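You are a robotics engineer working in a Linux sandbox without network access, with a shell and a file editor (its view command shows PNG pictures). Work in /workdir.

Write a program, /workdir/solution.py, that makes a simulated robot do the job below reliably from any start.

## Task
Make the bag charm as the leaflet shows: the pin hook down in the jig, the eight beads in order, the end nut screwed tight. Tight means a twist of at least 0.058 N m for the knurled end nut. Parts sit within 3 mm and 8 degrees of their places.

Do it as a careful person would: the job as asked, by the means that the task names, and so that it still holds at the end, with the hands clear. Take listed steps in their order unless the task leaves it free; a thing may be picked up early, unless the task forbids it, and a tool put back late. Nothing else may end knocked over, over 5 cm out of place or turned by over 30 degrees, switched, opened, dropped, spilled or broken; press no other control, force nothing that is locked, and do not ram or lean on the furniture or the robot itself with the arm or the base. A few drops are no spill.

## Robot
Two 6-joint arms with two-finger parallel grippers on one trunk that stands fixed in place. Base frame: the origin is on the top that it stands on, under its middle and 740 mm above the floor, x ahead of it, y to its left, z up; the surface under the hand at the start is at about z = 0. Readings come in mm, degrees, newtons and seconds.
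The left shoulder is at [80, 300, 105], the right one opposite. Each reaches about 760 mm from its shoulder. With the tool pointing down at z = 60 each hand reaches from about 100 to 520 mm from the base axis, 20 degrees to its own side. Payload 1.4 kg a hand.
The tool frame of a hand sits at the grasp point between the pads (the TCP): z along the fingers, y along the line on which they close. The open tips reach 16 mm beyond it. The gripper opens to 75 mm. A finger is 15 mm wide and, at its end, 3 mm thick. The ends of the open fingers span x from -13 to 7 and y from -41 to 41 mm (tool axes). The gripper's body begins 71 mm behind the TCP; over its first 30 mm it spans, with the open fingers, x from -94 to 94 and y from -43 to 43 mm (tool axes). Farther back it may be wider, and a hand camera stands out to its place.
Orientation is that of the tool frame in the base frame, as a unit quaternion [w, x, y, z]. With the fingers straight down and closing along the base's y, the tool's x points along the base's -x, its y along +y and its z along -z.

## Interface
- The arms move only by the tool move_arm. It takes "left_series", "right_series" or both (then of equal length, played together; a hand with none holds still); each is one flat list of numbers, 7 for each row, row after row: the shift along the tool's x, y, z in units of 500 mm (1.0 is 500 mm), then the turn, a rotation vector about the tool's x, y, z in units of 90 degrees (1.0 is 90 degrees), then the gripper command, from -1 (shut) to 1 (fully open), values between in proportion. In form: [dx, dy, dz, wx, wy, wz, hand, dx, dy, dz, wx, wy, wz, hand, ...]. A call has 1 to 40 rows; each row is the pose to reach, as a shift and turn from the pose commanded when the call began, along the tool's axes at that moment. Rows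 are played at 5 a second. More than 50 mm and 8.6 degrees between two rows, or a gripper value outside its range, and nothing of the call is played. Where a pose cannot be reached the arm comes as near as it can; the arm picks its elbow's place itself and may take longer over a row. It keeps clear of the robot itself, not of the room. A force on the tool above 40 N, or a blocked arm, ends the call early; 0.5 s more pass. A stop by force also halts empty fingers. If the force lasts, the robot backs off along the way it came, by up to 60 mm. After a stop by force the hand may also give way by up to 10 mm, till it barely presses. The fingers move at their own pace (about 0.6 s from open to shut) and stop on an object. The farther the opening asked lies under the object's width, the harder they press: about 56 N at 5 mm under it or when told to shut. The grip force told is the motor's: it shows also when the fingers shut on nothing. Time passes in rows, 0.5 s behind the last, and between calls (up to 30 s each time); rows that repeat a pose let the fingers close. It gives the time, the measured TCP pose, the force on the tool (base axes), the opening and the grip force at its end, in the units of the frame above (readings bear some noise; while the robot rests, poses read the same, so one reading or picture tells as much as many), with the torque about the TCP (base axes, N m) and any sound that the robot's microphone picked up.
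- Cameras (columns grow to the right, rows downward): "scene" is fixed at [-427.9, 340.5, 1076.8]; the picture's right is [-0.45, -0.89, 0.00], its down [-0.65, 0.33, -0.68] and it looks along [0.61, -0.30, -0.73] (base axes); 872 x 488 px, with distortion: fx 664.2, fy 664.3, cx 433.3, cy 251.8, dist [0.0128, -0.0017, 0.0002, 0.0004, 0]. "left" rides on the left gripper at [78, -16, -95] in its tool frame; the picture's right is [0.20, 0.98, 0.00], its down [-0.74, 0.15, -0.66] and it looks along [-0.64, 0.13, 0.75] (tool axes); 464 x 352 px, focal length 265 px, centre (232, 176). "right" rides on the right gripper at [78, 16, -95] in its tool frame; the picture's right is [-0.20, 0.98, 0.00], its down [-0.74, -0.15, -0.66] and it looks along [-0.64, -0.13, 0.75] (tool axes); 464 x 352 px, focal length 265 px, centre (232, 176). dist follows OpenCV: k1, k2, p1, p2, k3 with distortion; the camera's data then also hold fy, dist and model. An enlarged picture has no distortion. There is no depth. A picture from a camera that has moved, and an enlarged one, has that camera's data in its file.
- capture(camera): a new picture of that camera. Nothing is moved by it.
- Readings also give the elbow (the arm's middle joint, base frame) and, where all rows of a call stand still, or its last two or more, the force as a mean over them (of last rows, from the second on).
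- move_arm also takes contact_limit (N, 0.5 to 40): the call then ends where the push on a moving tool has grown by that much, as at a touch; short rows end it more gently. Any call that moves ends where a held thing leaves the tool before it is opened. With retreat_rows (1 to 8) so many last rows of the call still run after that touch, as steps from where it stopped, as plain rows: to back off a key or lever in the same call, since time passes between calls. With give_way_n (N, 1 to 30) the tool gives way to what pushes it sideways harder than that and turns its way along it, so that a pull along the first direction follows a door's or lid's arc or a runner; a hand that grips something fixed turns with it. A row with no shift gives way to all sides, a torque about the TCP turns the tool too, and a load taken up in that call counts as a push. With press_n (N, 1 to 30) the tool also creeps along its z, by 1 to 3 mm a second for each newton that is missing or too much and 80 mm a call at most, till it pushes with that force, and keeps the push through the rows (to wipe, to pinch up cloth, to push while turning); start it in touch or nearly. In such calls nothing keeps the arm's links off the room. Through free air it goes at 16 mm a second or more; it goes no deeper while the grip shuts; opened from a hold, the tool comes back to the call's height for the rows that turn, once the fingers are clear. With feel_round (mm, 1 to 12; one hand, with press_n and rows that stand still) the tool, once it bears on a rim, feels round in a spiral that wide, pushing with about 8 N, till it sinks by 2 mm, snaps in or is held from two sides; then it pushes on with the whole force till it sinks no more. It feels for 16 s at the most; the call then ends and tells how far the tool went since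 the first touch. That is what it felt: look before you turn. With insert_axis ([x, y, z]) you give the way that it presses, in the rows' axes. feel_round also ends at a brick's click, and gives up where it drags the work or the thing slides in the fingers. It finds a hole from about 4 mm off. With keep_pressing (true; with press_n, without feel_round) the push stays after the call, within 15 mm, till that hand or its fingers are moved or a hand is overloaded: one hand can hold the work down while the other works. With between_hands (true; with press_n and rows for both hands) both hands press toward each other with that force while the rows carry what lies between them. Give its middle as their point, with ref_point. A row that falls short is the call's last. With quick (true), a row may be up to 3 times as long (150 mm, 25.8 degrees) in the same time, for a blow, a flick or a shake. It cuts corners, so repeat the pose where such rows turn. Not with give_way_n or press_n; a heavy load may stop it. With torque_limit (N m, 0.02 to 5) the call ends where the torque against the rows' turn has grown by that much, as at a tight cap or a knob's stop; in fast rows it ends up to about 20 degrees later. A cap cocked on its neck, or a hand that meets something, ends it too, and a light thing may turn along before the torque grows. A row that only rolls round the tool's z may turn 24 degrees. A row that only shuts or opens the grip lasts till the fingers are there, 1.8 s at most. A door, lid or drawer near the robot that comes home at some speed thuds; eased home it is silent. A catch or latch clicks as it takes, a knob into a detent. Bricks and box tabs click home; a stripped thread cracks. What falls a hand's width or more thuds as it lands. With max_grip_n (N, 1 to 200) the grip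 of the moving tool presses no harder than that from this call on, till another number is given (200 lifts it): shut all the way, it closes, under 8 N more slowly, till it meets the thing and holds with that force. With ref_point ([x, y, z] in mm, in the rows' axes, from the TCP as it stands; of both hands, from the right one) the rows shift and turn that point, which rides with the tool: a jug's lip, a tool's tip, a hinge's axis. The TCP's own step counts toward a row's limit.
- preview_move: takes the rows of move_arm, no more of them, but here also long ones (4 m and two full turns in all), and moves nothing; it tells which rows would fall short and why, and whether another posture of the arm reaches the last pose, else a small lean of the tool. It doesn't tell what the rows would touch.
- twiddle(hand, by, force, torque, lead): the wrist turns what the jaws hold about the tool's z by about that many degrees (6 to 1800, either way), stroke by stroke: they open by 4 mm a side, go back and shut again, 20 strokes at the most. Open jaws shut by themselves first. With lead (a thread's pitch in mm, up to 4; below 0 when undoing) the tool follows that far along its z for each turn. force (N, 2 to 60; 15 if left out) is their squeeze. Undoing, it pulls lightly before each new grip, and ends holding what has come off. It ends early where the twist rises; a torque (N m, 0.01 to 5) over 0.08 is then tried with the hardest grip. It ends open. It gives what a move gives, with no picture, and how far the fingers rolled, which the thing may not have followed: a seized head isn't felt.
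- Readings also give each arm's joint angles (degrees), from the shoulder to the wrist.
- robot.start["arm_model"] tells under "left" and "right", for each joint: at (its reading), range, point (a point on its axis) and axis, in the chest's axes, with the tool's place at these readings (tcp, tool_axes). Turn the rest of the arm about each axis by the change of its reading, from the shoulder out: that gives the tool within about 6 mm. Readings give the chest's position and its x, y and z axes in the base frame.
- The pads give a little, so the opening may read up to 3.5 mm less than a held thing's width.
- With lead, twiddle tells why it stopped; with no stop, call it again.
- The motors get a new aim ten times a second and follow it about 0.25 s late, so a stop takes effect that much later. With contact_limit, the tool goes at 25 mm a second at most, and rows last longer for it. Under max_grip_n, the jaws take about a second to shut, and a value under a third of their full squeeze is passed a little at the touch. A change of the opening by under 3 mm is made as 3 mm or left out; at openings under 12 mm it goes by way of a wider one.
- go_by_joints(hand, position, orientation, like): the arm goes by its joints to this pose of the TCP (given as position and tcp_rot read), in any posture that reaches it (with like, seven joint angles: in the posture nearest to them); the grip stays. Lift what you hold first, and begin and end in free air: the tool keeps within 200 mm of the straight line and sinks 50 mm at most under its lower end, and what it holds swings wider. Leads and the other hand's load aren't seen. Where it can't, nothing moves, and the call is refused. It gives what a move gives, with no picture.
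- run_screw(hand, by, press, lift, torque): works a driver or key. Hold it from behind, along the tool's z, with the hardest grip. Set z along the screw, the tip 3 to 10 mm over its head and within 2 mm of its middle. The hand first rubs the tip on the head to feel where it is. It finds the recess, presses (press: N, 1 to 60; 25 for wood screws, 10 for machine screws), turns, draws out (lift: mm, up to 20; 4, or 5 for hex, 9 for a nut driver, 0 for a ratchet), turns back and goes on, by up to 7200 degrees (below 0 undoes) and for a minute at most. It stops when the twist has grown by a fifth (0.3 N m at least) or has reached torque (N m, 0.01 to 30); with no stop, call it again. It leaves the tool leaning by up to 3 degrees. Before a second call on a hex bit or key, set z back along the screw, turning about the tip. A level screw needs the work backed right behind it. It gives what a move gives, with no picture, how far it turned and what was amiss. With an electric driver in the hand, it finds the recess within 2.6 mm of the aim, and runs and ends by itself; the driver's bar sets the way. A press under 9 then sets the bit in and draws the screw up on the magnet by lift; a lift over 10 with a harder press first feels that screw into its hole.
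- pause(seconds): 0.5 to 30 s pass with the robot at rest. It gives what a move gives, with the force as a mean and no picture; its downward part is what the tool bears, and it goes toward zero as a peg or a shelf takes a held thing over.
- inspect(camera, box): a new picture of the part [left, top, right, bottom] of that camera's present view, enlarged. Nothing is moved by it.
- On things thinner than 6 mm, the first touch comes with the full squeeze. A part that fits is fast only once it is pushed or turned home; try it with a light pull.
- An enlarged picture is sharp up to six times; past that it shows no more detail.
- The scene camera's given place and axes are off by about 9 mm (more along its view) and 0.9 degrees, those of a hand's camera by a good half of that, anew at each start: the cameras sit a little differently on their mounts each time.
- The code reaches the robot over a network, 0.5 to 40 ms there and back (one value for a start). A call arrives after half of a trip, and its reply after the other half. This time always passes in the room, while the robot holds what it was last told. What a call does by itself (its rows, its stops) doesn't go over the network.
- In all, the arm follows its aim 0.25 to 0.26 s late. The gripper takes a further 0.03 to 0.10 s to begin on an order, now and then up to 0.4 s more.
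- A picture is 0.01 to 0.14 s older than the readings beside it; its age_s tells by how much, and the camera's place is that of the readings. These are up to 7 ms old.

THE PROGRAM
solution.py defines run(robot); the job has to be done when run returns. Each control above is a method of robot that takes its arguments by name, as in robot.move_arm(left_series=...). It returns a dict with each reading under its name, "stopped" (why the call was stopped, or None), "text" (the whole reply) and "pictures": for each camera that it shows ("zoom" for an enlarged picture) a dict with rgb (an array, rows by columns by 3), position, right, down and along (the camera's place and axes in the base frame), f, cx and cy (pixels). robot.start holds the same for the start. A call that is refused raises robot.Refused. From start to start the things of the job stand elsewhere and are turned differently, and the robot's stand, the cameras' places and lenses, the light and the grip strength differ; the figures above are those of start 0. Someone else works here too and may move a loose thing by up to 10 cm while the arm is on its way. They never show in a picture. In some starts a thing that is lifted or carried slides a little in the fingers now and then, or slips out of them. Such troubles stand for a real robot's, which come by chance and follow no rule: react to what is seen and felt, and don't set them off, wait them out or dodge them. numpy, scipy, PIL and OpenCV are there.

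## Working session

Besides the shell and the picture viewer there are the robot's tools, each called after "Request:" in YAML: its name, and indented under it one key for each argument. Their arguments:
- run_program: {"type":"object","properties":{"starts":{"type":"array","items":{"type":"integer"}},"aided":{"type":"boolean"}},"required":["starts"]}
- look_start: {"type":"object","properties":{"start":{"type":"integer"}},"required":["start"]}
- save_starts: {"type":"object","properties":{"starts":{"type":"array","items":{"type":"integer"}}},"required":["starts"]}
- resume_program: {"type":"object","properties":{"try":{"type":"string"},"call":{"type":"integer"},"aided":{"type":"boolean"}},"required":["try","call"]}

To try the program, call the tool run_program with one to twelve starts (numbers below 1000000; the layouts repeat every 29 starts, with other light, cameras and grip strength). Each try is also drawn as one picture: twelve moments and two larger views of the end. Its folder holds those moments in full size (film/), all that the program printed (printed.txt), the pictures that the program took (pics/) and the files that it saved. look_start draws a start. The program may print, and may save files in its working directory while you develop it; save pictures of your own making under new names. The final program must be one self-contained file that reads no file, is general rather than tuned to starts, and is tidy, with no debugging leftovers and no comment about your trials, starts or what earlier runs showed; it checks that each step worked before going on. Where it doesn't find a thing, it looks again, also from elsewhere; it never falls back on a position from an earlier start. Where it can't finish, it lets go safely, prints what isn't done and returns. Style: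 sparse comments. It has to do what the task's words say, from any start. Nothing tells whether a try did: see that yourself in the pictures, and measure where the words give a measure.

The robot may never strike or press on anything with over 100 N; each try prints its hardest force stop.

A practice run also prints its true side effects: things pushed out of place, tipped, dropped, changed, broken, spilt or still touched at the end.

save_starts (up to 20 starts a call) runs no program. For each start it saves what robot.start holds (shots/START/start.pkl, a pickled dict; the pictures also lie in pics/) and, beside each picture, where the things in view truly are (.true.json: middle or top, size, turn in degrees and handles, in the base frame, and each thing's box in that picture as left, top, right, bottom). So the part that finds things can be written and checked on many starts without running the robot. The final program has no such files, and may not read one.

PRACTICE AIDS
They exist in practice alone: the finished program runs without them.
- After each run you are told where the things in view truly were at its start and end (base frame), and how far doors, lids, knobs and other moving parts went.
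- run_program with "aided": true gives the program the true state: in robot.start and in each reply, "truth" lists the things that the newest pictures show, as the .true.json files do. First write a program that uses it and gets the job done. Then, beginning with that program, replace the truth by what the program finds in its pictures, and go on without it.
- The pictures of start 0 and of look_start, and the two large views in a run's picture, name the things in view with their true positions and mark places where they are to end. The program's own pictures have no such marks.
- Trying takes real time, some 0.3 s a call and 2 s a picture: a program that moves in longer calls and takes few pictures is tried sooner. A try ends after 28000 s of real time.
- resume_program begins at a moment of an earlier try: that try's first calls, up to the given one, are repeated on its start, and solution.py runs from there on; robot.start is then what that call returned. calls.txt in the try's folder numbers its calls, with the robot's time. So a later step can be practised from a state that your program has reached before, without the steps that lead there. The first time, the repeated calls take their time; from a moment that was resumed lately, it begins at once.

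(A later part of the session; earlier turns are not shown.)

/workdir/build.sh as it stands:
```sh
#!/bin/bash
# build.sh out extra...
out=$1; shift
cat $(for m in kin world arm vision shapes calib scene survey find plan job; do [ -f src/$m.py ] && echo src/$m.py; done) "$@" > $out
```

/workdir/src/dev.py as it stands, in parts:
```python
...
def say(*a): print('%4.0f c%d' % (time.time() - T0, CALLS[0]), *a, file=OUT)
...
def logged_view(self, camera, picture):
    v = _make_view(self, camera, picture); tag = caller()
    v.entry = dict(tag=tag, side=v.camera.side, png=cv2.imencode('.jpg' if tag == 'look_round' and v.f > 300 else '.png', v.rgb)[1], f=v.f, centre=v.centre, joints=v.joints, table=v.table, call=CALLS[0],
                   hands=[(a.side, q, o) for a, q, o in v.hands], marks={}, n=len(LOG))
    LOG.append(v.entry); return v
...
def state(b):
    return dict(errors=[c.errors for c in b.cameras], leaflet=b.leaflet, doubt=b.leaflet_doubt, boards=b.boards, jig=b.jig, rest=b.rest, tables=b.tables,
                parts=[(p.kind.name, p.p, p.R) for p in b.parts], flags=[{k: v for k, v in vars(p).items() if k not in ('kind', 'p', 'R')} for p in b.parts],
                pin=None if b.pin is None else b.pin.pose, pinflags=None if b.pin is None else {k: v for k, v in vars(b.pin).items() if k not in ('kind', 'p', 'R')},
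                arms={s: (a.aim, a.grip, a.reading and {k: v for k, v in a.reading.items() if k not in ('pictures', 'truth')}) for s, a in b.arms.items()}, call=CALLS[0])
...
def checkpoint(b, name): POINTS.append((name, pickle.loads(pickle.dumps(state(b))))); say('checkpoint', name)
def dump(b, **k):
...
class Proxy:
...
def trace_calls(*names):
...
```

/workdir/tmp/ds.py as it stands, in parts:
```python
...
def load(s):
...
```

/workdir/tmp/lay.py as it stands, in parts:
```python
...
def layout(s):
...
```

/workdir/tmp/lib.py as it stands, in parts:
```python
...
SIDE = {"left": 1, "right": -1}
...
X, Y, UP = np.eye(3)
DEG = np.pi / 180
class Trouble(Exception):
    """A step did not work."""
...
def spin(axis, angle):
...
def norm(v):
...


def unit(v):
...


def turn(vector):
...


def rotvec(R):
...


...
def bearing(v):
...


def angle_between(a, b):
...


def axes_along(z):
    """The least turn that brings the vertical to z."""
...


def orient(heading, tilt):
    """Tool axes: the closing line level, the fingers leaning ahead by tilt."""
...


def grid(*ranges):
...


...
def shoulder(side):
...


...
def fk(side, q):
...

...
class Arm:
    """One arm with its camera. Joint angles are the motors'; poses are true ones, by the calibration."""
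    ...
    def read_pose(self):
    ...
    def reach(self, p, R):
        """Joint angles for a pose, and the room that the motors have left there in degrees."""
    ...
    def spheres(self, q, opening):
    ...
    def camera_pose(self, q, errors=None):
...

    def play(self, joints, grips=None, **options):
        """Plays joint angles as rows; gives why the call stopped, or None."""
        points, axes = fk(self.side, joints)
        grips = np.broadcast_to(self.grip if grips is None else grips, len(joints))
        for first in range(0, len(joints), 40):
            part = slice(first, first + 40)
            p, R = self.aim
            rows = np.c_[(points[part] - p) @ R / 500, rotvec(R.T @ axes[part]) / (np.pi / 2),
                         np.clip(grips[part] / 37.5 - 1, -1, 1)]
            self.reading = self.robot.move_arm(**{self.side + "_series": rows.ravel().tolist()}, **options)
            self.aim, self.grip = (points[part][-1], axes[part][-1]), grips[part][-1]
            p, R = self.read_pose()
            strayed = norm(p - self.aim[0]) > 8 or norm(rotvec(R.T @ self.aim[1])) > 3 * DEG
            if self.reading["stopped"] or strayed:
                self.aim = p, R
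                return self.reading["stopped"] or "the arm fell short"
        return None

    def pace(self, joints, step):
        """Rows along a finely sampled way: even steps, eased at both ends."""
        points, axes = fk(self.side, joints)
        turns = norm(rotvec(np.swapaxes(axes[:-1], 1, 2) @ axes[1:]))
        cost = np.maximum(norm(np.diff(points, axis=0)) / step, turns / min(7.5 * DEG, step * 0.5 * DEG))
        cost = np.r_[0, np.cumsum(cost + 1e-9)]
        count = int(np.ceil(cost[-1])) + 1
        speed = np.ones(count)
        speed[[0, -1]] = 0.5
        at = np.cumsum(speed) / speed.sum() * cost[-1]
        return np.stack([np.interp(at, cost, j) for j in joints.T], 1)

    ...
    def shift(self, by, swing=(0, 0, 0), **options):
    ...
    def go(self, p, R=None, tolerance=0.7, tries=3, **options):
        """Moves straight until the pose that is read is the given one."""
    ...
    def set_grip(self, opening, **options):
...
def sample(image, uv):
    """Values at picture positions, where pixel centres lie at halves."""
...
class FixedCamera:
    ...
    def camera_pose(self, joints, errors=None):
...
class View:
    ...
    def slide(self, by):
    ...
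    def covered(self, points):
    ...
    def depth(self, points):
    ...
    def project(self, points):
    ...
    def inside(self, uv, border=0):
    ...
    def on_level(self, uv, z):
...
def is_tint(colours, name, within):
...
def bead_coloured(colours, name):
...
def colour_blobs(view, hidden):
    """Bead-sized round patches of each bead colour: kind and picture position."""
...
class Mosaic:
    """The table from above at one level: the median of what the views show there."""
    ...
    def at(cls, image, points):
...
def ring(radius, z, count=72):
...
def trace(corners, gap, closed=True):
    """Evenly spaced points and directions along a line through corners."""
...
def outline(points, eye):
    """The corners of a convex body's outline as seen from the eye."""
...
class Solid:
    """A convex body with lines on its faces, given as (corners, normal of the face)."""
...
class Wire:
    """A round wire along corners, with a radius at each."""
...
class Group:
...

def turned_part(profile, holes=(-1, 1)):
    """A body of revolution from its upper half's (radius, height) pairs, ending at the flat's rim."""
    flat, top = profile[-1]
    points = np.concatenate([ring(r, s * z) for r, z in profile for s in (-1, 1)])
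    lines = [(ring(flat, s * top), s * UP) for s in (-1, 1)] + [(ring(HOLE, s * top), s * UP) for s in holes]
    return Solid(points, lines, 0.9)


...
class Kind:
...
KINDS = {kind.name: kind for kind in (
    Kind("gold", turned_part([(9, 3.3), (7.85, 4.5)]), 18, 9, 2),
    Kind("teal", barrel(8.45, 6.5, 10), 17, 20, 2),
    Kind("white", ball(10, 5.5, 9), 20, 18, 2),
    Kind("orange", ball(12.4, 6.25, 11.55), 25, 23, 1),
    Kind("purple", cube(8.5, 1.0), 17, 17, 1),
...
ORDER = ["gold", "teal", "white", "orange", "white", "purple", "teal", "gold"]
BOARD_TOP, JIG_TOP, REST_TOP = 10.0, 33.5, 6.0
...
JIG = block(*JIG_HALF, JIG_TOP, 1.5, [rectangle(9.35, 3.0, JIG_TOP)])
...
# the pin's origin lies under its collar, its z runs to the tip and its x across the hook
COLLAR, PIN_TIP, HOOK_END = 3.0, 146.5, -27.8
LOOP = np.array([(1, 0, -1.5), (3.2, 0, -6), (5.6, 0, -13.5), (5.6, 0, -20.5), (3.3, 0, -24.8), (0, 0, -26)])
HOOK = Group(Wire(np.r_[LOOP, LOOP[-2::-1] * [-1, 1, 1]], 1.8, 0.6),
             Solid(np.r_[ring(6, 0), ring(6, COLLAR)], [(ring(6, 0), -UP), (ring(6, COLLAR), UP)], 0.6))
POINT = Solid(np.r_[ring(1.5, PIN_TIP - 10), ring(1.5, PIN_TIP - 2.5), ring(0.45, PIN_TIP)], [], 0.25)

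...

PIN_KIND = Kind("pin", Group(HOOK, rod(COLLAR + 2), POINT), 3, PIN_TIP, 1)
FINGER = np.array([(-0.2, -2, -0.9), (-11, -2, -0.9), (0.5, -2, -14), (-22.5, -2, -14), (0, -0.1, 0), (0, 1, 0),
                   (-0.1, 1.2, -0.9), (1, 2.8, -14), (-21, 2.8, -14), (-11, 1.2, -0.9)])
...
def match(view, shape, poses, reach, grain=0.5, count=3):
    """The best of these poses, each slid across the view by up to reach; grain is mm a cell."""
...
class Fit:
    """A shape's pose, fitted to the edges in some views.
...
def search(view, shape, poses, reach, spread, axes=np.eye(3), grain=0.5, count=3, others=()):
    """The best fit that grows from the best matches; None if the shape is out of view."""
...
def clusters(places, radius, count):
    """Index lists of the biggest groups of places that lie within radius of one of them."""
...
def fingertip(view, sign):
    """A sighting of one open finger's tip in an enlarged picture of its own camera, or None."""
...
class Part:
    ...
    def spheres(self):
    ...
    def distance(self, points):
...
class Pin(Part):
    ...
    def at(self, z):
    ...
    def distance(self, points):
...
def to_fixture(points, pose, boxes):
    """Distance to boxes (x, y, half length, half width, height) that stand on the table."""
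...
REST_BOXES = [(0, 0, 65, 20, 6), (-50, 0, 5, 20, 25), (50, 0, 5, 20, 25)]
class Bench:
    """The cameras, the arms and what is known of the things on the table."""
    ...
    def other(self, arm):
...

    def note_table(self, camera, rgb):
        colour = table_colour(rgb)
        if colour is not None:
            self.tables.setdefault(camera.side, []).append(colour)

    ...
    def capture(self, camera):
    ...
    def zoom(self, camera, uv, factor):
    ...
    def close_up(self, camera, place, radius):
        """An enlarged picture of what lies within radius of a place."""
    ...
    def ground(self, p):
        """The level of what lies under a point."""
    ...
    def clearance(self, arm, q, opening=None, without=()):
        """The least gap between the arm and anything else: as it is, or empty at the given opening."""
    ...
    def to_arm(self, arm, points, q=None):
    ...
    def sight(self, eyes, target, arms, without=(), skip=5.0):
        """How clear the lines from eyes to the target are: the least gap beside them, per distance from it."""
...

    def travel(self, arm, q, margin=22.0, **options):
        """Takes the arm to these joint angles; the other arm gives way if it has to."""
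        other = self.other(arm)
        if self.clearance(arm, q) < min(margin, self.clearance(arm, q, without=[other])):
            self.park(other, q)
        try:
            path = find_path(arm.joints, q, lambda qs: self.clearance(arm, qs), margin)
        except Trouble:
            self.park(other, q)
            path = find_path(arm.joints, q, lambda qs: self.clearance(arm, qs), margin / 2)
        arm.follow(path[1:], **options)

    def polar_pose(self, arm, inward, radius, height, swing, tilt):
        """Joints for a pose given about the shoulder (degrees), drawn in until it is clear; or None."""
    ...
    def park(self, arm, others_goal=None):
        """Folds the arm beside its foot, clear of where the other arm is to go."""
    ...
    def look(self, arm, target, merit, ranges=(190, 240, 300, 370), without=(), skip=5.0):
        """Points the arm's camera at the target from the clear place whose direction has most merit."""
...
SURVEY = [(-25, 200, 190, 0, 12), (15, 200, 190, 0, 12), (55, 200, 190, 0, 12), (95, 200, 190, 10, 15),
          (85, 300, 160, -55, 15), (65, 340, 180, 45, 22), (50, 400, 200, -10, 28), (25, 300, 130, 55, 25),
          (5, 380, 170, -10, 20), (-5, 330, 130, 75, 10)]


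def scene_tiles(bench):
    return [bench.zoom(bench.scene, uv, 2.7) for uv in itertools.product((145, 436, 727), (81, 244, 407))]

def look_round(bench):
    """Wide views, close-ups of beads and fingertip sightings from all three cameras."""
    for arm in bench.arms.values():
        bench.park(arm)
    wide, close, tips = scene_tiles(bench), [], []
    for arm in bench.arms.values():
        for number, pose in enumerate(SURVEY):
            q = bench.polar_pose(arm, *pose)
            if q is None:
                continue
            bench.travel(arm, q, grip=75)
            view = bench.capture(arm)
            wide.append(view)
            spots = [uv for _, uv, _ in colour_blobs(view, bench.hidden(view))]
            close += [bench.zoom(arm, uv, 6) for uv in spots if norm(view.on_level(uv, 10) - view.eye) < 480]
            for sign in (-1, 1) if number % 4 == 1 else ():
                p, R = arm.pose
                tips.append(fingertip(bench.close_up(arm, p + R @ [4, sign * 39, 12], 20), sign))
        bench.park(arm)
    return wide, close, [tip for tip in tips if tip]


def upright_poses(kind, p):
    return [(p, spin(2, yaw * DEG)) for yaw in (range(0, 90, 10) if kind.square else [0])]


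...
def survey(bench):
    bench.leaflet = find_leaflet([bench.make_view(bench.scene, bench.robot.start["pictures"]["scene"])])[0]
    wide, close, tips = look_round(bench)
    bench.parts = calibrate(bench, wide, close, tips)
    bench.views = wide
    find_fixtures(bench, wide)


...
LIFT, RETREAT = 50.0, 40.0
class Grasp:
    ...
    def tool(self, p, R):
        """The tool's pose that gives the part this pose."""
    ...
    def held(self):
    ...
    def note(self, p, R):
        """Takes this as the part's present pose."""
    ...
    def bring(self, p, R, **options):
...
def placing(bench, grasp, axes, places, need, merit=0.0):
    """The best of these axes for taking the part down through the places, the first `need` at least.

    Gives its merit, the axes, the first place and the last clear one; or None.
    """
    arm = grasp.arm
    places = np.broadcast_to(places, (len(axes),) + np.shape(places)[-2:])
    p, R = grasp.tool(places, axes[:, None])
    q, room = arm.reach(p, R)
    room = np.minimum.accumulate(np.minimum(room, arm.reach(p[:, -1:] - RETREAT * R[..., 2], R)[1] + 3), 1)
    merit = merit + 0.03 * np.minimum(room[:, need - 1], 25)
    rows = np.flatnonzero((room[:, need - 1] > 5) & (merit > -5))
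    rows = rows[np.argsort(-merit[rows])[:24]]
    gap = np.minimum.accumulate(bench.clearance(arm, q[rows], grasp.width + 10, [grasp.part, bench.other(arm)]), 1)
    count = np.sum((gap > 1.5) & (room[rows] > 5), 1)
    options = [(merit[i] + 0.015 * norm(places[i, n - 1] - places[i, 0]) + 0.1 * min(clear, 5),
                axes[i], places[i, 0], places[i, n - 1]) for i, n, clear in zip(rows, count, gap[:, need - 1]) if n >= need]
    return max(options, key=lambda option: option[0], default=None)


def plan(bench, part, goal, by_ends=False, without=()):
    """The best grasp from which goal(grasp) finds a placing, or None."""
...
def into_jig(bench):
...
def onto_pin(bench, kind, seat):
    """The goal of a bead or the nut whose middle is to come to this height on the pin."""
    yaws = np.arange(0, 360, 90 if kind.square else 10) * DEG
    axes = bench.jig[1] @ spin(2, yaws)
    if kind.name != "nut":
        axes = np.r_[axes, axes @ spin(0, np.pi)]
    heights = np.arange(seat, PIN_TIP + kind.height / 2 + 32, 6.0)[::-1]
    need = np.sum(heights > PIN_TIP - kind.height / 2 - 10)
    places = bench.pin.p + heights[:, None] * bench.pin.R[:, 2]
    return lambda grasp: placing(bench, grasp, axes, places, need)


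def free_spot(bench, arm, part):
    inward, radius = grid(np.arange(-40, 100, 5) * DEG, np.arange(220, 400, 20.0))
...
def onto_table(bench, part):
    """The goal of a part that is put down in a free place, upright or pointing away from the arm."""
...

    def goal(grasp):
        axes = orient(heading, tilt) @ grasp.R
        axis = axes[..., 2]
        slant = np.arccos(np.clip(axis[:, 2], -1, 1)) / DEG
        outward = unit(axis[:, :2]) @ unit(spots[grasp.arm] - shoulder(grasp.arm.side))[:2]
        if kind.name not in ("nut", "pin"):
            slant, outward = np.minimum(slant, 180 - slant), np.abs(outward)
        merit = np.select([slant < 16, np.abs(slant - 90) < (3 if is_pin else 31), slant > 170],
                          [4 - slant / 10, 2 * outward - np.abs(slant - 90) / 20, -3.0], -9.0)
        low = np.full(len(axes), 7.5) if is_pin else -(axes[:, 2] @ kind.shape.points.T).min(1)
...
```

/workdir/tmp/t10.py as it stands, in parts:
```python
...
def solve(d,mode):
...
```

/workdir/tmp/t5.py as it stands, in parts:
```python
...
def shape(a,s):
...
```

```bash
cd /workdir && export OMP_NUM_THREADS=1 OPENBLAS_NUM_THREADS=1
python - <<'E'
s=open('src/shapes.py').read()
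s=s.replace('''def turned_part(''','''class Raised:
    def __init__(self, shape, by):
        self.shape, self.by = shape, by * UP

    def edges(self, eye):
        points, directions = self.shape.edges(eye - self.by)
        return points + self.by, directions


def turned_part(''')
old=s[s.index("POINT = Solid("):s.index("FINGER = ")]
new='''POINT = Solid(np.r_[ring(1.5, -10), ring(1.5, -2.5), ring(0.45, 0)], [], 0.25)


def rod(low, high, gap=1.2):
    return Wire(np.array([low, high])[:, None] * UP, 1.5, gap)


PIN = Kind("pin", Group(HOOK, rod(COLLAR + 2, PIN_TIP - 10), Raised(POINT, PIN_TIP)), 3, PIN_TIP, 1)
'''
s=s.replace(old,new)
open('src/shapes.py','w').write(s)
for f in ('src/scene.py','src/plan.py','tmp/t23.py'):
    s=open(f).read().replace('PIN_KIND','PIN'); open(f,'w').write(s)

s=open('src/arm.py').read()
old=s[s.index("    def play("):s.index("    def pace(")]
new='''    def play(self, joints, grips=None, **options):
        """Plays joint angles as rows; gives why a limit among the options stopped them, or None."""
        points, axes = fk(self.side, joints)
        grips = np.broadcast_to(self.grip if grips is None else grips, len(joints))
        for first in range(0, len(joints), 40):
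            part = slice(first, first + 40)
            p, R = self.aim
            rows = np.c_[(points[part] - p) @ R / 500, rotvec(R.T @ axes[part]) / (np.pi / 2),
                         np.clip(grips[part] / 37.5 - 1, -1, 1)]
            self.reading = self.robot.move_arm(**{self.side + "_series": rows.ravel().tolist()}, **options)
            self.aim, self.grip = (points[part][-1], axes[part][-1]), grips[part][-1]
            why = self.reading["stopped"]
            if why:
                self.aim = self.read_pose()
                if not {"contact_limit", "torque_limit"} & set(options):
                    raise Trouble(why)
                return why
        return None

'''
s=s.replace(old,new)
open('src/arm.py','w').write(s)

s=open('src/scene.py').read()
s=s.replace('''        other = self.other(arm)
        if self.clearance(arm, q) < min(margin, self.clearance(arm, q, without=[other])):
            self.park(other, q)
        try:''','''        self.make_room(arm, q, margin)
        try:''').replace('''            self.park(other, q)
            path = find_path''','''            self.park(self.other(arm), q)
            path = find_path''').replace('''    def travel(self''','''    def make_room(self, arm, q, margin):
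        centres, radii = arm.spheres(q, arm.opening)
        if (self.to_arm(self.other(arm), centres) - radii).min() < margin + 15:
            self.park(self.other(arm), q)

    def travel(self''')
open('src/scene.py','w').write(s)

s=open('src/survey.py').read()
old=s[s.index("def look_round("):s.index("def upright_poses")]
new='''def look_round(bench, poses):
    """Yields the view from each of these poses of each arm."""
    for arm in bench.arms.values():
        for pose in poses:
            q = bench.polar_pose(arm, *pose)
            if q is not None:
                bench.travel(arm, q, grip=75)
                yield bench.capture(arm)
        bench.park(arm)


def gather_views(bench):
    """Wide views, close-ups of beads and fingertip sightings from all three cameras."""
    for arm in bench.arms.values():
        bench.park(arm)
    wide, close, tips = scene_tiles(bench), [], []
    for number, view in enumerate(look_round(bench, SURVEY)):
        arm = view.camera
        wide.append(view)
        spots = [uv for _, uv, _ in colour_blobs(view, bench.hidden(view))]
        close += [bench.zoom(arm, uv, 6) for uv in spots if norm(view.on_level(uv, 10) - view.eye) < 480]
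        for sign in (-1, 1) if number % 3 == 1 else ():
            p, R = arm.pose
            tips.append(fingertip(bench.close_up(arm, p + R @ [4, sign * 39, 12], 20), sign))
    return wide, close, [tip for tip in tips if tip]


'''
s=s.replace(old,new).replace("wide, close, tips = look_round(bench)","wide, close, tips = gather_views(bench)")
s=s.replace('''(-5, 330, 130, 75, 10)]
''','''(-5, 330, 130, 75, 10)]
OUTSKIRTS = [(130, 200, 190, 0, 20), (100, 330, 190, 20, 25), (30, 470, 170, 0, 35), (0, 470, 170, 0, 35),
             (-30, 370, 190, 0, 25), (-70, 230, 190, 0, 15), (-120, 200, 190, 0, 15)]
''')
open('src/survey.py','w').write(s)
s=open('src/dev.py').read()
s=s.replace("tag == 'look_round' and v.f > 300","tag == 'gather_views'").replace("rest=b.rest, tables","rest=b.rest, more=dict(clutter=b.clutter), tables")
s+='''_play = Arm.play
def logged_play(self, joints, *a, **k):
    why = _play(self, joints, *a, **k); p, R = self.read_pose()
    off, ang = norm(p - self.aim[0]), norm(rotvec(R.T @ self.aim[1])) / DEG
    if off > 6 or ang > 2.5: say('   STRAYED %s %.1f mm %.1f deg rows %d' % (self.side, off, ang, len(joints)), self.joints / DEG, self.aimed_joints / DEG, self.reading['text'][:300].replace('\\n', ' | '))
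    return why
Arm.play = logged_play
'''
open('src/dev.py','w').write(s)
E
cat > src/find.py <<'E'


# ---------------------------------------------------------- finding things

def resting_poses(kind, p):
    if kind.square:
        return upright_poses(kind, p)
    slants = [(0, 0)] + [(tilt, yaw) for tilt, step in ((25, 60), (50, 36), (70, 30)) for yaw in range(0, 360, step)]
    return [(p, spin(2, yaw * DEG) @ spin(1, tilt * DEG)) for tilt, yaw in slants + [(90, y) for y in range(0, 180, 15)]]


def lowest(kind, pose):
    return pose[0][2] + (kind.shape.points @ pose[1][2]).min()


def levelled(kind, R):
    """The axes, set exactly upright or lying where they nearly are."""
    z = R[:, 2]
    if kind.square:
        z = R[:, np.abs(R[2]).argmax()]
    flat = min((np.sign(z[2]) * UP, unit(z * [1, 1, 0])), key=lambda way: -way @ z)
    return turn(np.cross(z, flat)) @ R if flat @ z > np.cos(6 * DEG) else R


def settle(bench, view, kind, pose):
    """Slides a pose along the line of sight until the part rests on what lies under it."""
    p, R = pose[0], levelled(kind, pose[1])
    ray = unit(p - view.eye)
    options = {level: p + ray * (level - lowest(kind, (p, R))) / ray[2] for level in (0, REST_TOP, BOARD_TOP, JIG_TOP)}
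    level = min(options, key=lambda z: norm(options[z] - p) + 40 * (bench.ground(options[z]) != z))
    return options[level], R


def has_colour(view, kind, pose):
    """Whether what shows inside the part's outline is coloured like it."""
    p, R = pose
    rim = trace(outline(p + kind.shape.points @ R.T, view.eye), 2.0)[0]
    points = np.concatenate([p + share * (rim - p) for share in (0.25, 0.5, 0.7, 0.85)])
    points = points[view.inside(view.project(points)) & ~view.covered(points)]
    if len(points) < 10:
        return False
    colours = sample(view.colours(), view.project(points))
    if kind.name == "nut":
        return all(bead_coloured(colours, name).mean() < 0.25 for name in ("teal", "purple", "orange", "pink", "green", "gold"))
    if kind.name == "white":
        return (is_tint(colours, "grey", 0.25) & (colours[:, 0] > 0)).mean() > 0.35
    return bead_coloured(colours, kind.name).mean() > (0.1 if kind.name == "gold" else 0.25)


def is_shown(view, kind, fit):
    least = {"nut": 0.36, "white": 0.4, "gold": 0.33}.get(kind.name, 0.25)
    return fit is not None and fit.score > least and fit.shown > 0.5 and has_colour(view, kind, fit.pose)


def recognise(bench, view, kind, place, reach):
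    """The pose of a resting part near a place, or None."""
    grain = max(0.5, 1.2 * view.depth(place) / view.f)
    poses = resting_poses(kind, place)
    matches = match(view, kind.shape, poses[:1], reach, grain) + match(view, kind.shape, poses[1:], reach, grain, 5)
    fits = [Fit([view], kind.shape, pose, [6, 6, 6, 0.25, 0.25, 0.25], reach=2.4 * grain) for _, pose in matches]
    fits = [fit for fit in fits if is_shown(view, kind, fit) and -12 < lowest(kind, fit.pose) - bench.ground(fit.p) < 14]
    if not fits:
        return None
    return settle(bench, view, kind, max(fits, key=lambda fit: fit.evidence + 5 * (abs(fit.R[2, 2]) > 0.99)).pose)


def hole_contrast(view, part, direction):
    """How much the middle of a part's face differs from the rest of that face."""
    face, axes = part.p + direction * part.kind.height / 2, axes_along(direction)
    colours = view.colours()
    core, rest = (sample(colours, view.project(face + np.concatenate([ring(r, 0, 16) for r in radii]) @ axes.T))
                  for radii in ((0.6, 1.3, 2.0), (4.0, 5.0)))
    return float(np.percentile(norm(core - np.median(rest, 0)), 70) - np.median(norm(rest - np.median(rest, 0))))


def nearest_arm(bench, place):
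    arms = [arm for arm in bench.arms.values() if not len(arm.load)]
    return min(arms, key=lambda arm: abs(norm(place[:2] - shoulder(arm.side)[:2]) - 300))


def find_hole(bench, part, view):
    """Turns the nut's or the cube's axes so that the hole opens at its lower end."""
    x, y, z = part.R.T
    faces = sorted([x, y, z, -x, -y, -z] if part.kind.square else [z, -z], key=lambda face: -face[2])
    for _ in range(4):
        for face in list(faces):
            centre = part.p + face * part.kind.height / 2
            if (face @ unit(view.eye - centre) > 0.3 and bench.sight(view.eye, centre, [], [part], 3.0) > 0.15
                    and not view.covered(centre[None])[0]):
                holed = hole_contrast(view, part, face) > 0.2
                faces = [face] if holed else [f for f in faces if f @ face < 0.5 and (f @ face > -0.5 or not part.kind.square)]
                if all(abs(f @ faces[0]) > 0.5 for f in faces) and len(faces) < (3 if part.kind.square else 2):
                    across = min((x, y, z), key=lambda axis: abs(axis @ faces[0]))
                    part.R = np.c_[across, np.cross(-faces[0], across), -faces[0]]
                    return
        arm = nearest_arm(bench, part.p)
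        open_faces = [f for f in faces if f[2] > -0.5]
        face = max(open_faces or faces, key=lambda f: bench.sight(part.p + 200 * unit(f + UP), part.p + 8 * f, [], [part], 3.0))
        bench.look(arm, part.p + 8 * face, lambda way: 2 * np.minimum(way @ face, 0.7), without=[part], skip=3.0)
        view = bench.close_up(arm, part.p, 22)
        fit = search(view, part.kind.shape, [part.pose], 8, [4, 4, 4, 0.03, 0.03, 0.03])
        if fit:
            view.slide(part.p - fit.p)
    raise Trouble(f"the hole of the {part.kind.name} part was not seen")


def slanting(tried):
    """The merit of looking down at half a right angle, from another side than before."""
    return lambda way: -2 * np.abs(way[:, 2] - 0.7) - sum(np.maximum(way @ other - 0.6, 0) * 3 for other in tried)


def examine(bench, part):
    """Looks at a resting part from near and corrects its pose; tells whether it is there."""
    arm, tried = nearest_arm(bench, part.p), []
    for _ in range(2):
        bench.look(arm, part.p, slanting(tried), without=[part])
        view = bench.close_up(arm, part.p, 28)
        tried.append(unit(view.eye - part.p))
        pose = recognise(bench, view, part.kind, part.p, 12)
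        if pose:
            part.p, part.R = pose
            if part.kind.square or part.kind.name == "nut":
                find_hole(bench, part, view)
            return True
    return False


def candidates(bench, kind, views, near):
    """Places where the views show something that may be this part and is not yet accounted for."""
    masks = [bench.hidden(view) for view in views]
    blobs = np.reshape([view.on_level(uv, 12) for view, mask in zip(views, masks)
                        for name, uv, _ in colour_blobs(view, mask) if name == kind.name], (-1, 3))
    blobs = [np.median(blobs[members], 0) for members in clusters(blobs, 15, 6)] if len(blobs) else []
    spots = list(Mosaic(views, masks, 13).spots(120))
    x, y = grid([-64, -21, 21, 64], [-40, 0, 40])
    cells = [place for p, R in bench.boards for place in p + np.c_[x, y, 0 * x + 19] @ R.T]
    things, fresh = [part.p for part in bench.parts], []
    for place in blobs + spots + cells:
        above = place[None] * [1, 1, 0] + 20 * UP
        if (all(norm(place[:2] - p[:2]) > 15 for p in things) and min(norm(place - shoulder(side)) for side in SIDE) < 740
                and bench.distance(above, bench.parts + bench.boards)[0] > 2):
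            things.append(place)
            fresh.append(place)
    if near is not None:
        fresh.sort(key=lambda place: norm(place[:2] - near[:2]) > 130)
    return fresh[:12] + [place for place in fresh[12:] if bench.ground(place) == BOARD_TOP or kind.name == "nut"][:30]


def hunt(bench, kind, views, near, moves):
    """Checks the candidates in close-ups, first from the scene camera, then from up to moves places of an arm."""
    places = candidates(bench, kind, views, near)
    for move in range(moves + 1):
        if not places:
            break
        camera = nearest_arm(bench, places[0]) if move else bench.scene
        if move:
            try:
                bench.look(camera, places[0], slanting([]), (240, 300, 370), skip=15.0)
            except Trouble:
                places.pop(0)
                continue
        whole = bench.zoom(camera, (0, 0), 1)
        hidden, checked = bench.hidden(whole), [0]
        for number, place in enumerate(places):
            uv = whole.project(place)
            if whole.inside(uv, 25) and not hidden[int(uv[1]), int(uv[0])] and (not move or norm(place - whole.eye) < 400):
                checked.append(number)
                pose = recognise(bench, bench.close_up(camera, place, 40), kind, place, 24)
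                if pose and all(norm(pose[0] - part.p) > 12 for part in bench.parts):
                    bench.parts.append(Part(kind, pose))
                    return bench.parts[-1]
        places = [place for number, place in enumerate(places) if not move or number not in checked]
    return None


def fresh_views(bench, near):
    """Yields ever wider sets of views: around the place where a thing was lost, then of the whole table."""
    if near is None:
        yield bench.views
    else:
        arm, views = nearest_arm(bench, near), []
        for _ in range(3):
            bench.look(arm, near, slanting([unit(view.eye - near) for view in views]), (300, 370), skip=30.0)
            views.append(bench.capture(arm))
        yield views
    for poses in (OUTSKIRTS, SURVEY + OUTSKIRTS):
        views = list(look_round(bench, poses))
        yield views + scene_tiles(bench)


def find_part(bench, kind, near=None):
    for views in fresh_views(bench, near):
        part = hunt(bench, kind, views, near, 5)
        if part:
            return part
    raise Trouble(f"a {kind.name} part was not found")


def lay_pin(bench, view, pose):
    """The pose of a pin that shows like this and rests on its rest or on the ground."""
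    p, R = pose
    uv = view.project(np.array([p, p + PIN_TIP * R[:, 2]]))
    ends = view.on_level(uv, PIN_RESTING)
    if bench.rest is None or to_fixture(ends.mean(0) * [1, 1, 0], bench.rest, REST_BOXES[:1]) > 0:
        ends = np.array([view.on_level(at, bench.ground(view.on_level(at, 10)) + r) for at, r in zip(uv, (6, 1.3))])
    return ends[0], turn(np.cross(R[:, 2], unit(ends[1] - ends[0]))) @ R


def lying_pin(middle, way, roll=0.0):
    return middle - 60 * way, np.c_[UP, np.cross(way, UP), way] @ spin(2, roll)


def examine_pin(bench, middle, way):
    """Looks for the pin about a place, along a direction either way; notes its pose and tells whether it is there."""
    arm, tried = nearest_arm(bench, middle), []
    for _ in range(2):
        bench.look(arm, middle, lambda ways: slanting(tried)(ways) - np.abs(ways @ way), (240, 300), [bench.pin], 12.0)
        whole = bench.close_up(arm, middle, 120)
        tried.append(unit(whole.eye - middle))
        poses = [lying_pin(middle, spin(2, yaw * DEG) @ way * sense, roll)
                 for yaw in np.arange(-6, 7, 1.5) for sense in (-1, 1) for roll in (0, np.pi / 2)]
        fit = search(whole, PIN.shape, poses, 40, [6, 6, 6, 0.05, 0.05, 0.05], grain=0.7, count=5)
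        if fit is None:
            continue
        p, R = lay_pin(bench, whole, fit.pose)
        near = bench.close_up(arm, p - 5 * R[:, 2], 32)
        poses = [(p, R @ spin(2, roll * DEG)) for roll in range(0, 180, 15)]
        fit = search(near, PIN.shape, poses, 12, [3, 3, 3, 0.3, 0.005, 0.005], R[:, [2, 0, 1]])
        if fit and Fit([near], HOOK, fit.pose, [0.5] * 3 + [0.02] * 3).score > 0.3:
            bench.pin = Pin(lay_pin(bench, whole, Fit([near, whole], PIN.shape, fit.pose, [2] * 3 + [0.1] * 3).pose))
            return True
    return False


def find_pin(bench):
    if bench.pin is not None and examine_pin(bench, bench.pin.at(60), unit(bench.pin.R[:, 2] * [1, 1, 0])):
        return
    if bench.rest is not None and examine_pin(bench, bench.rest[0] + PIN_RESTING * UP, bench.rest[1][:, 0]):
        return
    raise Trouble("the pin was not found")
E
sed -i 's/^COLLAR, PIN_TIP, HOOK_END = 3.0, 146.5, -27.8/COLLAR, PIN_TIP, HOOK_END, PIN_RESTING = 3.0, 146.5, -27.8, 21.5/' src/shapes.py
cat > src/job.py <<'E'


# ---------------------------------------------------------------- handling

GRIP = 25
TIP = Group(POINT, rod(-40, -10, 0.5))
SLOT = Raised(JIG, -JIG_TOP)


def across(v, direction):
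    return v - (v @ direction) * direction


def refit(bench, part, views):
    """Corrects a resting part's pose by the close-ups taken on the way to it."""
    kind, view = part.kind, views[-1]
    fit = search(view, kind.shape, [part.pose], 8 / len(views), [4, 4, 4, 0.03, 0.03, 0.03])
    if fit is None or fit.score < 0.2 or not (kind is PIN or has_colour(view, kind, fit.pose)):
        raise Trouble(f"the {kind.name} part is not where it was")
    if len(views) == 1 and kind is not PIN:
        part.p, part.R = settle(bench, view, kind, fit.pose)
    else:
        fit = Fit(views, kind.shape, fit.pose, [2, 2, 0.4, 0.01, 0.01, 0.02], prior=part.pose)
        part.p, part.R = fit.p, fit.R if kind is PIN else part.R


def take(bench, grasp):
    arm, part = grasp.arm, grasp.part
    p, R = grasp.tool(*part.pose)
    bench.travel(arm, arm.reach(p - LIFT * R[:, 2], R)[0], grip=grasp.opening)
    views = []
    for back in (15, 0):
        views.append(bench.close_up(arm, *((part.at(15), 50) if part.kind is PIN else (part.p, 24))))
        refit(bench, part, views)
        p, R = grasp.tool(*part.pose)
        arm.go(p - back * R[:, 2], R)
    grasp.note(*part.pose)
    arm.set_grip(0, max_grip_n=GRIP)
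    bench.remove(part)
    arm.shift(LIFT * UP)
    check_held(grasp)


def check_held(grasp):
    if not -4.5 < grasp.arm.opening - grasp.width < 2.5:
        raise Trouble(f"the {grasp.part.kind.name} part is not in the fingers")


def release(bench, grasp, pose):
    arm, part = grasp.arm, grasp.part
    arm.set_grip(grasp.width + 10)
    arm.load, (part.p, part.R) = arm.load[:0], pose
    bench.add(part)
    arm.shift(-RETREAT * arm.pose[1][:, 2])


def carry(bench, grasp, goal):
    """Takes the held part to the first place of its goal; gives the axes and the last place."""
    _, R, first, last = goal(grasp)
    bench.travel(grasp.arm, grasp.arm.reach(*grasp.tool(first, R))[0], 15.0)
    check_held(grasp)
    return R, last


def watches(bench, arm, target):
    eye, axes = arm.camera_pose(arm.joints)
    return (norm(target - eye) < 400 and angle_between(target - eye, axes[:, 2]) < 25 * DEG
            and bench.sight(eye, target, [bench.other(arm)], [bench.pin], 12.0) > 0.05)


def anchored_view(bench, camera, middle, radius, shape, pose):
    """A close-up, slid so that a thing at rest shows where it is known to be; None if that is not seen."""
    view = bench.close_up(camera, middle, radius)
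    spread = [8, 8, 3, 0.003, 0.003, 0.003] if shape is SLOT else [8, 8, 0.1, 0.003, 0.003, 0.02]
    fit = search(view, shape, [pose], 10, spread, axes_along(unit(pose[0] - view.eye)), grain=0.3)
    if fit is None or fit.score < 0.25:
        return None
    view.slide(pose[0] - fit.p)
    return view


def measure(bench, grasp, middle, radius, anchor, shape):
    """The held part's pose beside an anchor at rest, seen from two sides."""
    arm, observer = grasp.arm, bench.other(grasp.arm)
    views, rays, failed = [], [], []

    def merit(way):
        aside = min((np.abs(np.sin(bearing(way) - bearing(ray))) for ray in rays), key=np.sum, default=0)
        return 2 * np.minimum(aside, 0.95) - 2 * np.abs(way[..., 2] - 0.3) - sum(3 * np.maximum(way @ f - 0.8, 0) for f in failed)

    for attempt in range(6):
        camera = observer if attempt else arm
        if attempt > 1:
            bench.look(observer, middle, merit, (240, 300), [bench.pin], 12.0)
        elif attempt and not watches(bench, observer, middle):
            continue
        view = anchored_view(bench, camera, middle, radius, *anchor)
        fit = view and search(view, shape, [grasp.held()], 9, [5, 5, 5, 0.05, 0.05, 0.05], grain=0.3)
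        if not fit or fit.score < 0.25:
            failed.append(unit(camera.camera_pose(camera.joints)[0] - middle))
            continue
        views.append(view)
        rays.append(unit(view.eye - fit.p))
        if any(abs(np.sin(bearing(ray) - bearing(rays[-1]))) > 0.6 for ray in rays):
            flat = [np.eye(3) - np.outer(ray, ray) for ray in rays]
            p = np.linalg.solve(sum(flat), sum(P @ view.eye for P, view in zip(flat, views)))
            return Fit(views, shape, (p, fit.R), [2, 2, 2, 0.03, 0.03, 0.03], prior=(p, grasp.held()[1]), reach=0.9).pose
    raise Trouble(f"the held {grasp.part.kind.name} part was not seen from two sides")


def squared(kind, held, R):
    """The axes that a held part is to take: R, or for a round one the nearest with that axis."""
    if kind.square or kind is PIN:
        return R
    return turn(np.cross(held[:, 2], R[:, 2])) @ held


def align(bench, grasp, place, R, *what):
    """Brings the held part to a pose beside an anchor, by sight."""
    off = np.inf
    for attempt in range(6):
        grasp.bring(place, squared(grasp.part.kind, grasp.held()[1], R))
        check_held(grasp)
        p, axes = measure(bench, grasp, *what)
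        grasp.note(p, axes)
        off = norm(across(p - place, R[:, 2])) + 0.3 * angle_between(axes[:, 2], R[:, 2]) / DEG
        if off < 1.0 + 0.2 * attempt and abs((p - place) @ R[:, 2]) < 2:
            return
    raise Trouble(f"the {grasp.part.kind.name} part stays {off:.1f} mm off its line")


# ----------------------------------------------------------------- the job

def locate(bench, kind):
    """A loose part of this kind, just seen from near."""
    near = None
    for _ in range(4):
        loose = [part for part in bench.parts if part.kind is kind and not part.placed]
        part = max(loose, key=lambda part: abs(part.R[2, 2])) if loose and near is None else find_part(bench, kind, near)
        if examine(bench, part):
            return part
        near = part.p
        bench.remove(part)
    raise Trouble(f"a {kind.name} part was not found")


def fetch(bench, kind, goal):
    """Picks a part up so that it can reach its goal; an awkward one is first put down anew."""
    for _ in range(5):
        if kind is PIN:
            find_pin(bench)
        part = bench.pin if kind is PIN else locate(bench, kind)
        grasp = plan(bench, part, goal)
        if grasp:
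            take(bench, grasp)
            return grasp
        staging = onto_table(bench, part)
        grasp = plan(bench, part, staging, by_ends=True)
        if grasp is None:
            raise Trouble(f"the {kind.name} part cannot be reached")
        take(bench, grasp)
        R, place = carry(bench, grasp, staging)
        grasp.bring(place, R)
        release(bench, grasp, (place, R))
    raise Trouble(f"the {kind.name} part could not be set right")


def stand_pin(bench):
    goal = into_jig(bench)
    grasp = fetch(bench, PIN, goal)
    R, seat = carry(bench, grasp, goal)
    what = (SLOT, (seat, bench.jig[1])), PIN.shape
    align(bench, grasp, seat + (5 - HOOK_END) * UP, R, seat + 18 * UP, 36, *what)
    grasp.bring(seat + 10 * UP, R, step=4.0, tries=1)
    grasp.note(*measure(bench, grasp, seat + 10 * UP, 36, *what))
    grasp.bring(seat - 0.5 * UP, R, step=3.0, tries=1)
    measure(bench, grasp, seat + 10 * UP, 36, *what)
    release(bench, grasp, (seat, R))
    bench.pin.placed = True


def over_tip(bench, kind, seat):
    """Fetches a bead or the nut and lines it up just over the pin's tip."""
    goal = onto_pin(bench, kind, seat)
    grasp = fetch(bench, kind, goal)
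    R, last = carry(bench, grasp, goal)
    pin = bench.pin
    tip = pin.at(PIN_TIP)
    for gap in (12, 5):
        align(bench, grasp, pin.at(PIN_TIP + gap + kind.height / 2), R, pin.at(PIN_TIP + 4), 30, (TIP, (tip, pin.R)), kind.shape)
    return grasp, R, last


def thread(bench, kind, seat):
    grasp, R, last = over_tip(bench, kind, seat + 2)
    R = squared(kind, grasp.held()[1], R)
    bench.make_room(grasp.arm, grasp.arm.reach(*grasp.tool(last, R))[0], 0)
    grasp.bring(bench.pin.at(PIN_TIP - 2), R, step=3.0, tries=1)
    grasp.bring(last, R, step=6.0, tries=1)
    grasp.part.placed = True
    release(bench, grasp, (bench.pin.at(seat), R))
E
python - <<'E'
s=open('/workdir/src/scene.py').read()
s=s.replace('''    def note_table(self''','''    def add(self, part):
        if part.kind is PIN:
            self.pin = part
        else:
            self.parts.append(part)

    def remove(self, part):
        self.pin = None if part is self.pin else self.pin
        self.parts = [other for other in self.parts if other is not part]

    def note_table(self''')
open('/workdir/src/scene.py','w').write(s)
s=open('/workdir/src/plan.py').read()
s=s.replace('''    options = [(merit[i] + 0.015 * norm(places[i, n - 1] - places[i, 0])''','''    options = [(merit[i] + 0.005 * norm(places[i, n - 1] - places[i, 0])''')
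s=s.replace('''    return lambda grasp: placing(bench, grasp, axes, places, need)


def free_spot''','''
    def goal(grasp):
        slant = np.abs(grasp.R[0, 2] * np.sign(grasp.R[2, 2]) - 0.45)
        return placing(bench, grasp, axes, places, need, -1.5 * slant)
    return goal


def free_spot''')
open('/workdir/src/plan.py','w').write(s)
E
cat > src/exp6.py <<'E'
trace_calls('hunt','examine','examine_pin','hole_contrast','plan','take','carry','measure','align','release','search' if 0 else 'refit','anchored_view','Bench.park')
def forces(b):
    return [(s,np.array(a.reading[s+'_force']),a.reading[s+'_opening']) for s,a in b.arms.items() if len(a.load)]
_go=Arm.go
def logged_go(self,p,R=None,**k):
    r=_go(self,p,R,**k); say('      go',self.side,p.round(1),'err',(self.pose[0]-p).round(1),'F',self.reading[self.side+'_force'],'open',self.opening); return r
Arm.go=logged_go
def run(robot):
    b=Bench(Proxy(robot))
    try:
        survey(b)
        say('jig',b.jig[0],bearing(b.jig[1][:,0])/DEG,'rest',b.rest and b.rest[0],[(p.kind.name,p.p.round()) for p in b.parts])
        for name in ORDER+['nut']:
            kind=KINDS[name]
            if sum(p.kind is kind for p in b.parts)<kind.count: hunt(b,kind,b.views,None,3)
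        checkpoint(b,'survey')
        stand_pin(b); checkpoint(b,'pin'); top=COLLAR
        for n,name in enumerate(ORDER):
            kind=KINDS[name]; thread(b,kind,top+kind.height/2); top+=kind.height; checkpoint(b,'bead%d'%n)
        for a in b.arms.values(): b.park(a)
        checkpoint(b,'beads')
    except Exception as e: say(traceback.format_exc()); print('FAILED',e)
    import resource; say('rss',resource.getrusage(0).ru_maxrss/1e3,'cpu',time.process_time())
    dump(b)
E
./build.sh solution.py src/dev.py src/exp6.py && ./build.sh tmp/lib.py && python -c "
import sys; sys.path.insert(0,'tmp')
from lib import *
G=orient(0.,30*DEG); print(G.T[:,2])" && python tmp/t23.py 2 && (timeout 900 sh -c 'while true; do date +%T; ps -eo pcpu,rss,args --sort=-rss | head -5 | cut -c1-100; sleep 40; done' > tmp/top.txt 2>&1 &)
```

```text
[-0.5        0.        -0.8660254]
2 5/21s pi r t-35/-0 z40 o16 d0 | go l t30/0 z14 o16 d50 | te l t30/0 z11 o16 d44 | wh l t30/0 z11 o16 d20 | or l t35/0 z11 o16 d2 | wh l t30/0 z11 o16 d2 | pu r t40/0 z11 o16 d2 | te l t30/0 z11 o16 d2 | go l t30/0 z14 o16 d2 | nu l t30/0 z12 o16 d2
```

Request:
run_program:
  starts: [2,27,9]

```text
start 2: the program ran to its end; ended at 248 s after 263 calls; force stops 0; side effects: none; picture: runs/011_start2/film.png
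truly, at the start (base frame, mm): charm pin middle [418.0, -160.0, 22.0], turned -2.0 degrees; gold disc bead middle [339.0, 86.0, 5.0], turned -83.0 degrees; teal barrel bead middle [404.0, 125.0, 10.0], turned -174.0 degrees; white round bead middle [373.0, -11.0, 9.0], turned 27.0 degrees; large orange bead middle [184.0, 34.0, 12.0], turned -137.0 degrees; white round bead middle [412.0, 175.0, 9.0], turned -166.0 degrees; purple cube bead middle [285.0, 170.0, 19.0], turned -48.0 degrees; teal barrel bead middle [334.0, -10.0, 10.0], turned 90.0 degrees; gold disc bead middle [160.0, -131.0, 5.0], turned 73.0 degrees; knurled end nut middle [324.0, -73.0, 18.0], turned 171.0 degrees; pin rest middle [418.0, -163.0, 13.0], turned -92.0 degrees; bead board middle [256.0, 237.0, 8.0], turned -75.0 degrees; pink round bead middle [335.0, -140.0, 19.0], turned -90.0 degrees; black barrel bead middle [227.0, 229.0, 20.0], turned -75.0 degrees; bead board middle [305.0, -140.0, 8.0], turned -90.0 degrees; leaflet middle [595.0, 30.0, 133.0], turned -84.0 degrees
truly, at the end (base frame, mm): charm pin middle [280.0, 50.0, 93.0], turned 88.0 degrees; gold disc bead middle [339.0, 86.0, 5.0], turned -83.0 degrees; teal barrel bead middle [280.0, 50.0, 56.0], turned -132.0 degrees; white round bead middle [373.0, -11.0, 9.0], turned 27.0 degrees; large orange bead middle [184.0, 34.0, 12.0], turned -137.0 degrees; white round bead middle [412.0, 175.0, 9.0], turned -166.0 degrees; purple cube bead middle [285.0, 170.0, 19.0], turned -48.0 degrees; teal barrel bead middle [334.0, -10.0, 10.0], turned 90.0 degrees; gold disc bead middle [280.0, 50.0, 42.0], turned 107.0 degrees; knurled end nut middle [324.0, -73.0, 18.0], turned 171.0 degrees; pink round bead middle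 [335.0, -140.0, 19.0], turned -90.0 degrees; bead board middle [305.0, -140.0, 8.0], turned -90.0 degrees; pin rest middle [418.0, -163.0, 13.0], turned -91.0 degrees; leaflet middle [595.0, 30.0, 133.0], turned -84.0 degrees; black barrel bead middle [227.0, 229.0, 20.0], turned -75.0 degrees; bead board middle [256.0, 237.0, 8.0], turned -75.0 degrees
FAILED the white part is not where it was

start 27: the program ran to its end; ended at 199 s after 226 calls; force stops 0; side effects: bc bar is still touched; picture: runs/011_start27/film.png
truly, at the start (base frame, mm): charm pin middle [409.0, -98.0, 22.0], turned -8.0 degrees; gold disc bead middle [138.0, -37.0, 5.0], turned 92.0 degrees; teal barrel bead middle [490.0, 158.0, 10.0], turned -73.0 degrees; white round bead middle [109.0, 106.0, 9.0], turned -151.0 degrees; large orange bead middle [484.0, 6.0, 12.0], turned -174.0 degrees; white round bead middle [194.0, -55.0, 9.0], turned 120.0 degrees; purple cube bead middle [355.0, 15.0, 9.0], turned -107.0 degrees; teal barrel bead middle [420.0, 41.0, 10.0], turned -1.0 degrees; gold disc bead middle [198.0, -197.0, 5.0], turned 96.0 degrees; knurled end nut middle [353.0, -38.0, 8.0], turned -115.0 degrees; green cube bead middle [335.0, 245.0, 19.0], turned -90.0 degrees; pink round bead middle [335.0, -190.0, 19.0], turned -90.0 degrees; bead board middle [305.0, 190.0, 8.0], turned -90.0 degrees; bead board middle [305.0, -190.0, 8.0], turned -90.0 degrees; black barrel bead middle [275.0, 190.0, 20.0], turned -90.0 degrees; pin rest middle [409.0, -101.0, 13.0], turned -98.0 degrees
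truly, at the end (base frame, mm): charm pin middle [294.0, 16.0, 121.0], turned 63.0 degrees; gold disc bead middle [138.0, -37.0, 5.0], turned 92.0 degrees; teal barrel bead middle [490.0, 158.0, 10.0], turned -73.0 degrees; white round bead middle [109.0, 106.0, 9.0], turned -151.0 degrees; large orange bead middle [484.0, 6.0, 12.0], turned -174.0 degrees; white round bead middle [194.0, -55.0, 9.0], turned 120.0 degrees; purple cube bead middle [355.0, 15.0, 9.0], turned -107.0 degrees; teal barrel bead middle [420.0, 41.0, 10.0], turned -1.0 degrees; gold disc bead middle [198.0, -197.0, 5.0], turned 96.0 degrees; knurled end nut middle [353.0, -38.0, 8.0], turned -115.0 degrees; black barrel bead middle [275.0, 190.0, 20.0], turned -90.0 degrees; bead board middle [305.0, 190.0, 8.0], turned -90.0 degrees; green cube bead middle [335.0, 245.0, 19.0], turned -90.0 degrees; pin rest middle [407.0, -101.0, 13.0], turned -99.0 degrees; pink round bead middle [335.0, -190.0, 19.0], turned -90.0 degrees; bead board middle [305.0, -190.0, 8.0], turned -90.0 degrees
FAILED the held pin part was not seen from two sides

start 9: the program ran to its end; ended at 253 s after 228 calls; force stops 0; side effects: none; picture: runs/011_start9/film.png
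truly, at the start (base frame, mm): charm pin middle [311.0, -188.0, 22.0], turned 1.0 degrees; gold disc bead middle [87.0, 99.0, 5.0], turned -65.0 degrees; teal barrel bead middle [58.0, -86.0, 10.0], turned 142.0 degrees; white round bead middle [115.0, 48.0, 9.0], turned -47.0 degrees; large orange bead middle [270.0, 20.0, 12.0], turned 149.0 degrees; white round bead middle [116.0, -19.0, 9.0], turned 162.0 degrees; purple cube bead middle [218.0, 317.0, 9.0], turned -23.0 degrees; teal barrel bead middle [419.0, 2.0, 10.0], turned -167.0 degrees; gold disc bead middle [413.0, -77.0, 5.0], turned -166.0 degrees; knurled end nut middle [238.0, -57.0, 8.0], turned 41.0 degrees; pin rest middle [312.0, -191.0, 13.0], turned -89.0 degrees; green cube bead middle [235.0, 245.0, 19.0], turned -90.0 degrees; pink round bead middle [235.0, -190.0, 19.0], turned -90.0 degrees; bead board middle [205.0, 190.0, 8.0], turned -90.0 degrees; bead board middle [205.0, -190.0, 8.0], turned -90.0 degrees; sealed bead jar middle [630.0, 390.0, 40.0], turned -81.0 degrees
truly, at the end (base frame, mm): charm pin middle [180.0, 0.0, 93.0], turned 90.0 degrees; gold disc bead middle [87.0, 99.0, 5.0], turned -65.0 degrees; teal barrel bead middle [58.0, -86.0, 10.0], turned 142.0 degrees; white round bead middle [115.0, 48.0, 9.0], turned -47.0 degrees; large orange bead middle [270.0, 20.0, 12.0], turned 149.0 degrees; white round bead middle [116.0, -19.0, 9.0], turned 162.0 degrees; purple cube bead middle [218.0, 317.0, 9.0], turned -23.0 degrees; teal barrel bead middle [180.0, -1.0, 56.0], turned -70.0 degrees; gold disc bead middle [180.0, 0.0, 42.0], turned -115.0 degrees; knurled end nut middle [238.0, -57.0, 8.0], turned 41.0 degrees; black barrel bead middle [175.0,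 190.0, 20.0], turned -90.0 degrees; bead board middle [205.0, 190.0, 8.0], turned -90.0 degrees; green cube bead middle [235.0, 245.0, 19.0], turned -90.0 degrees; bead board middle [205.0, -190.0, 8.0], turned -90.0 degrees; pink round bead middle [235.0, -190.0, 19.0], turned -90.0 degrees; pin rest middle [312.0, -191.0, 13.0], turned -89.0 degrees
FAILED the white part is not where it was
```

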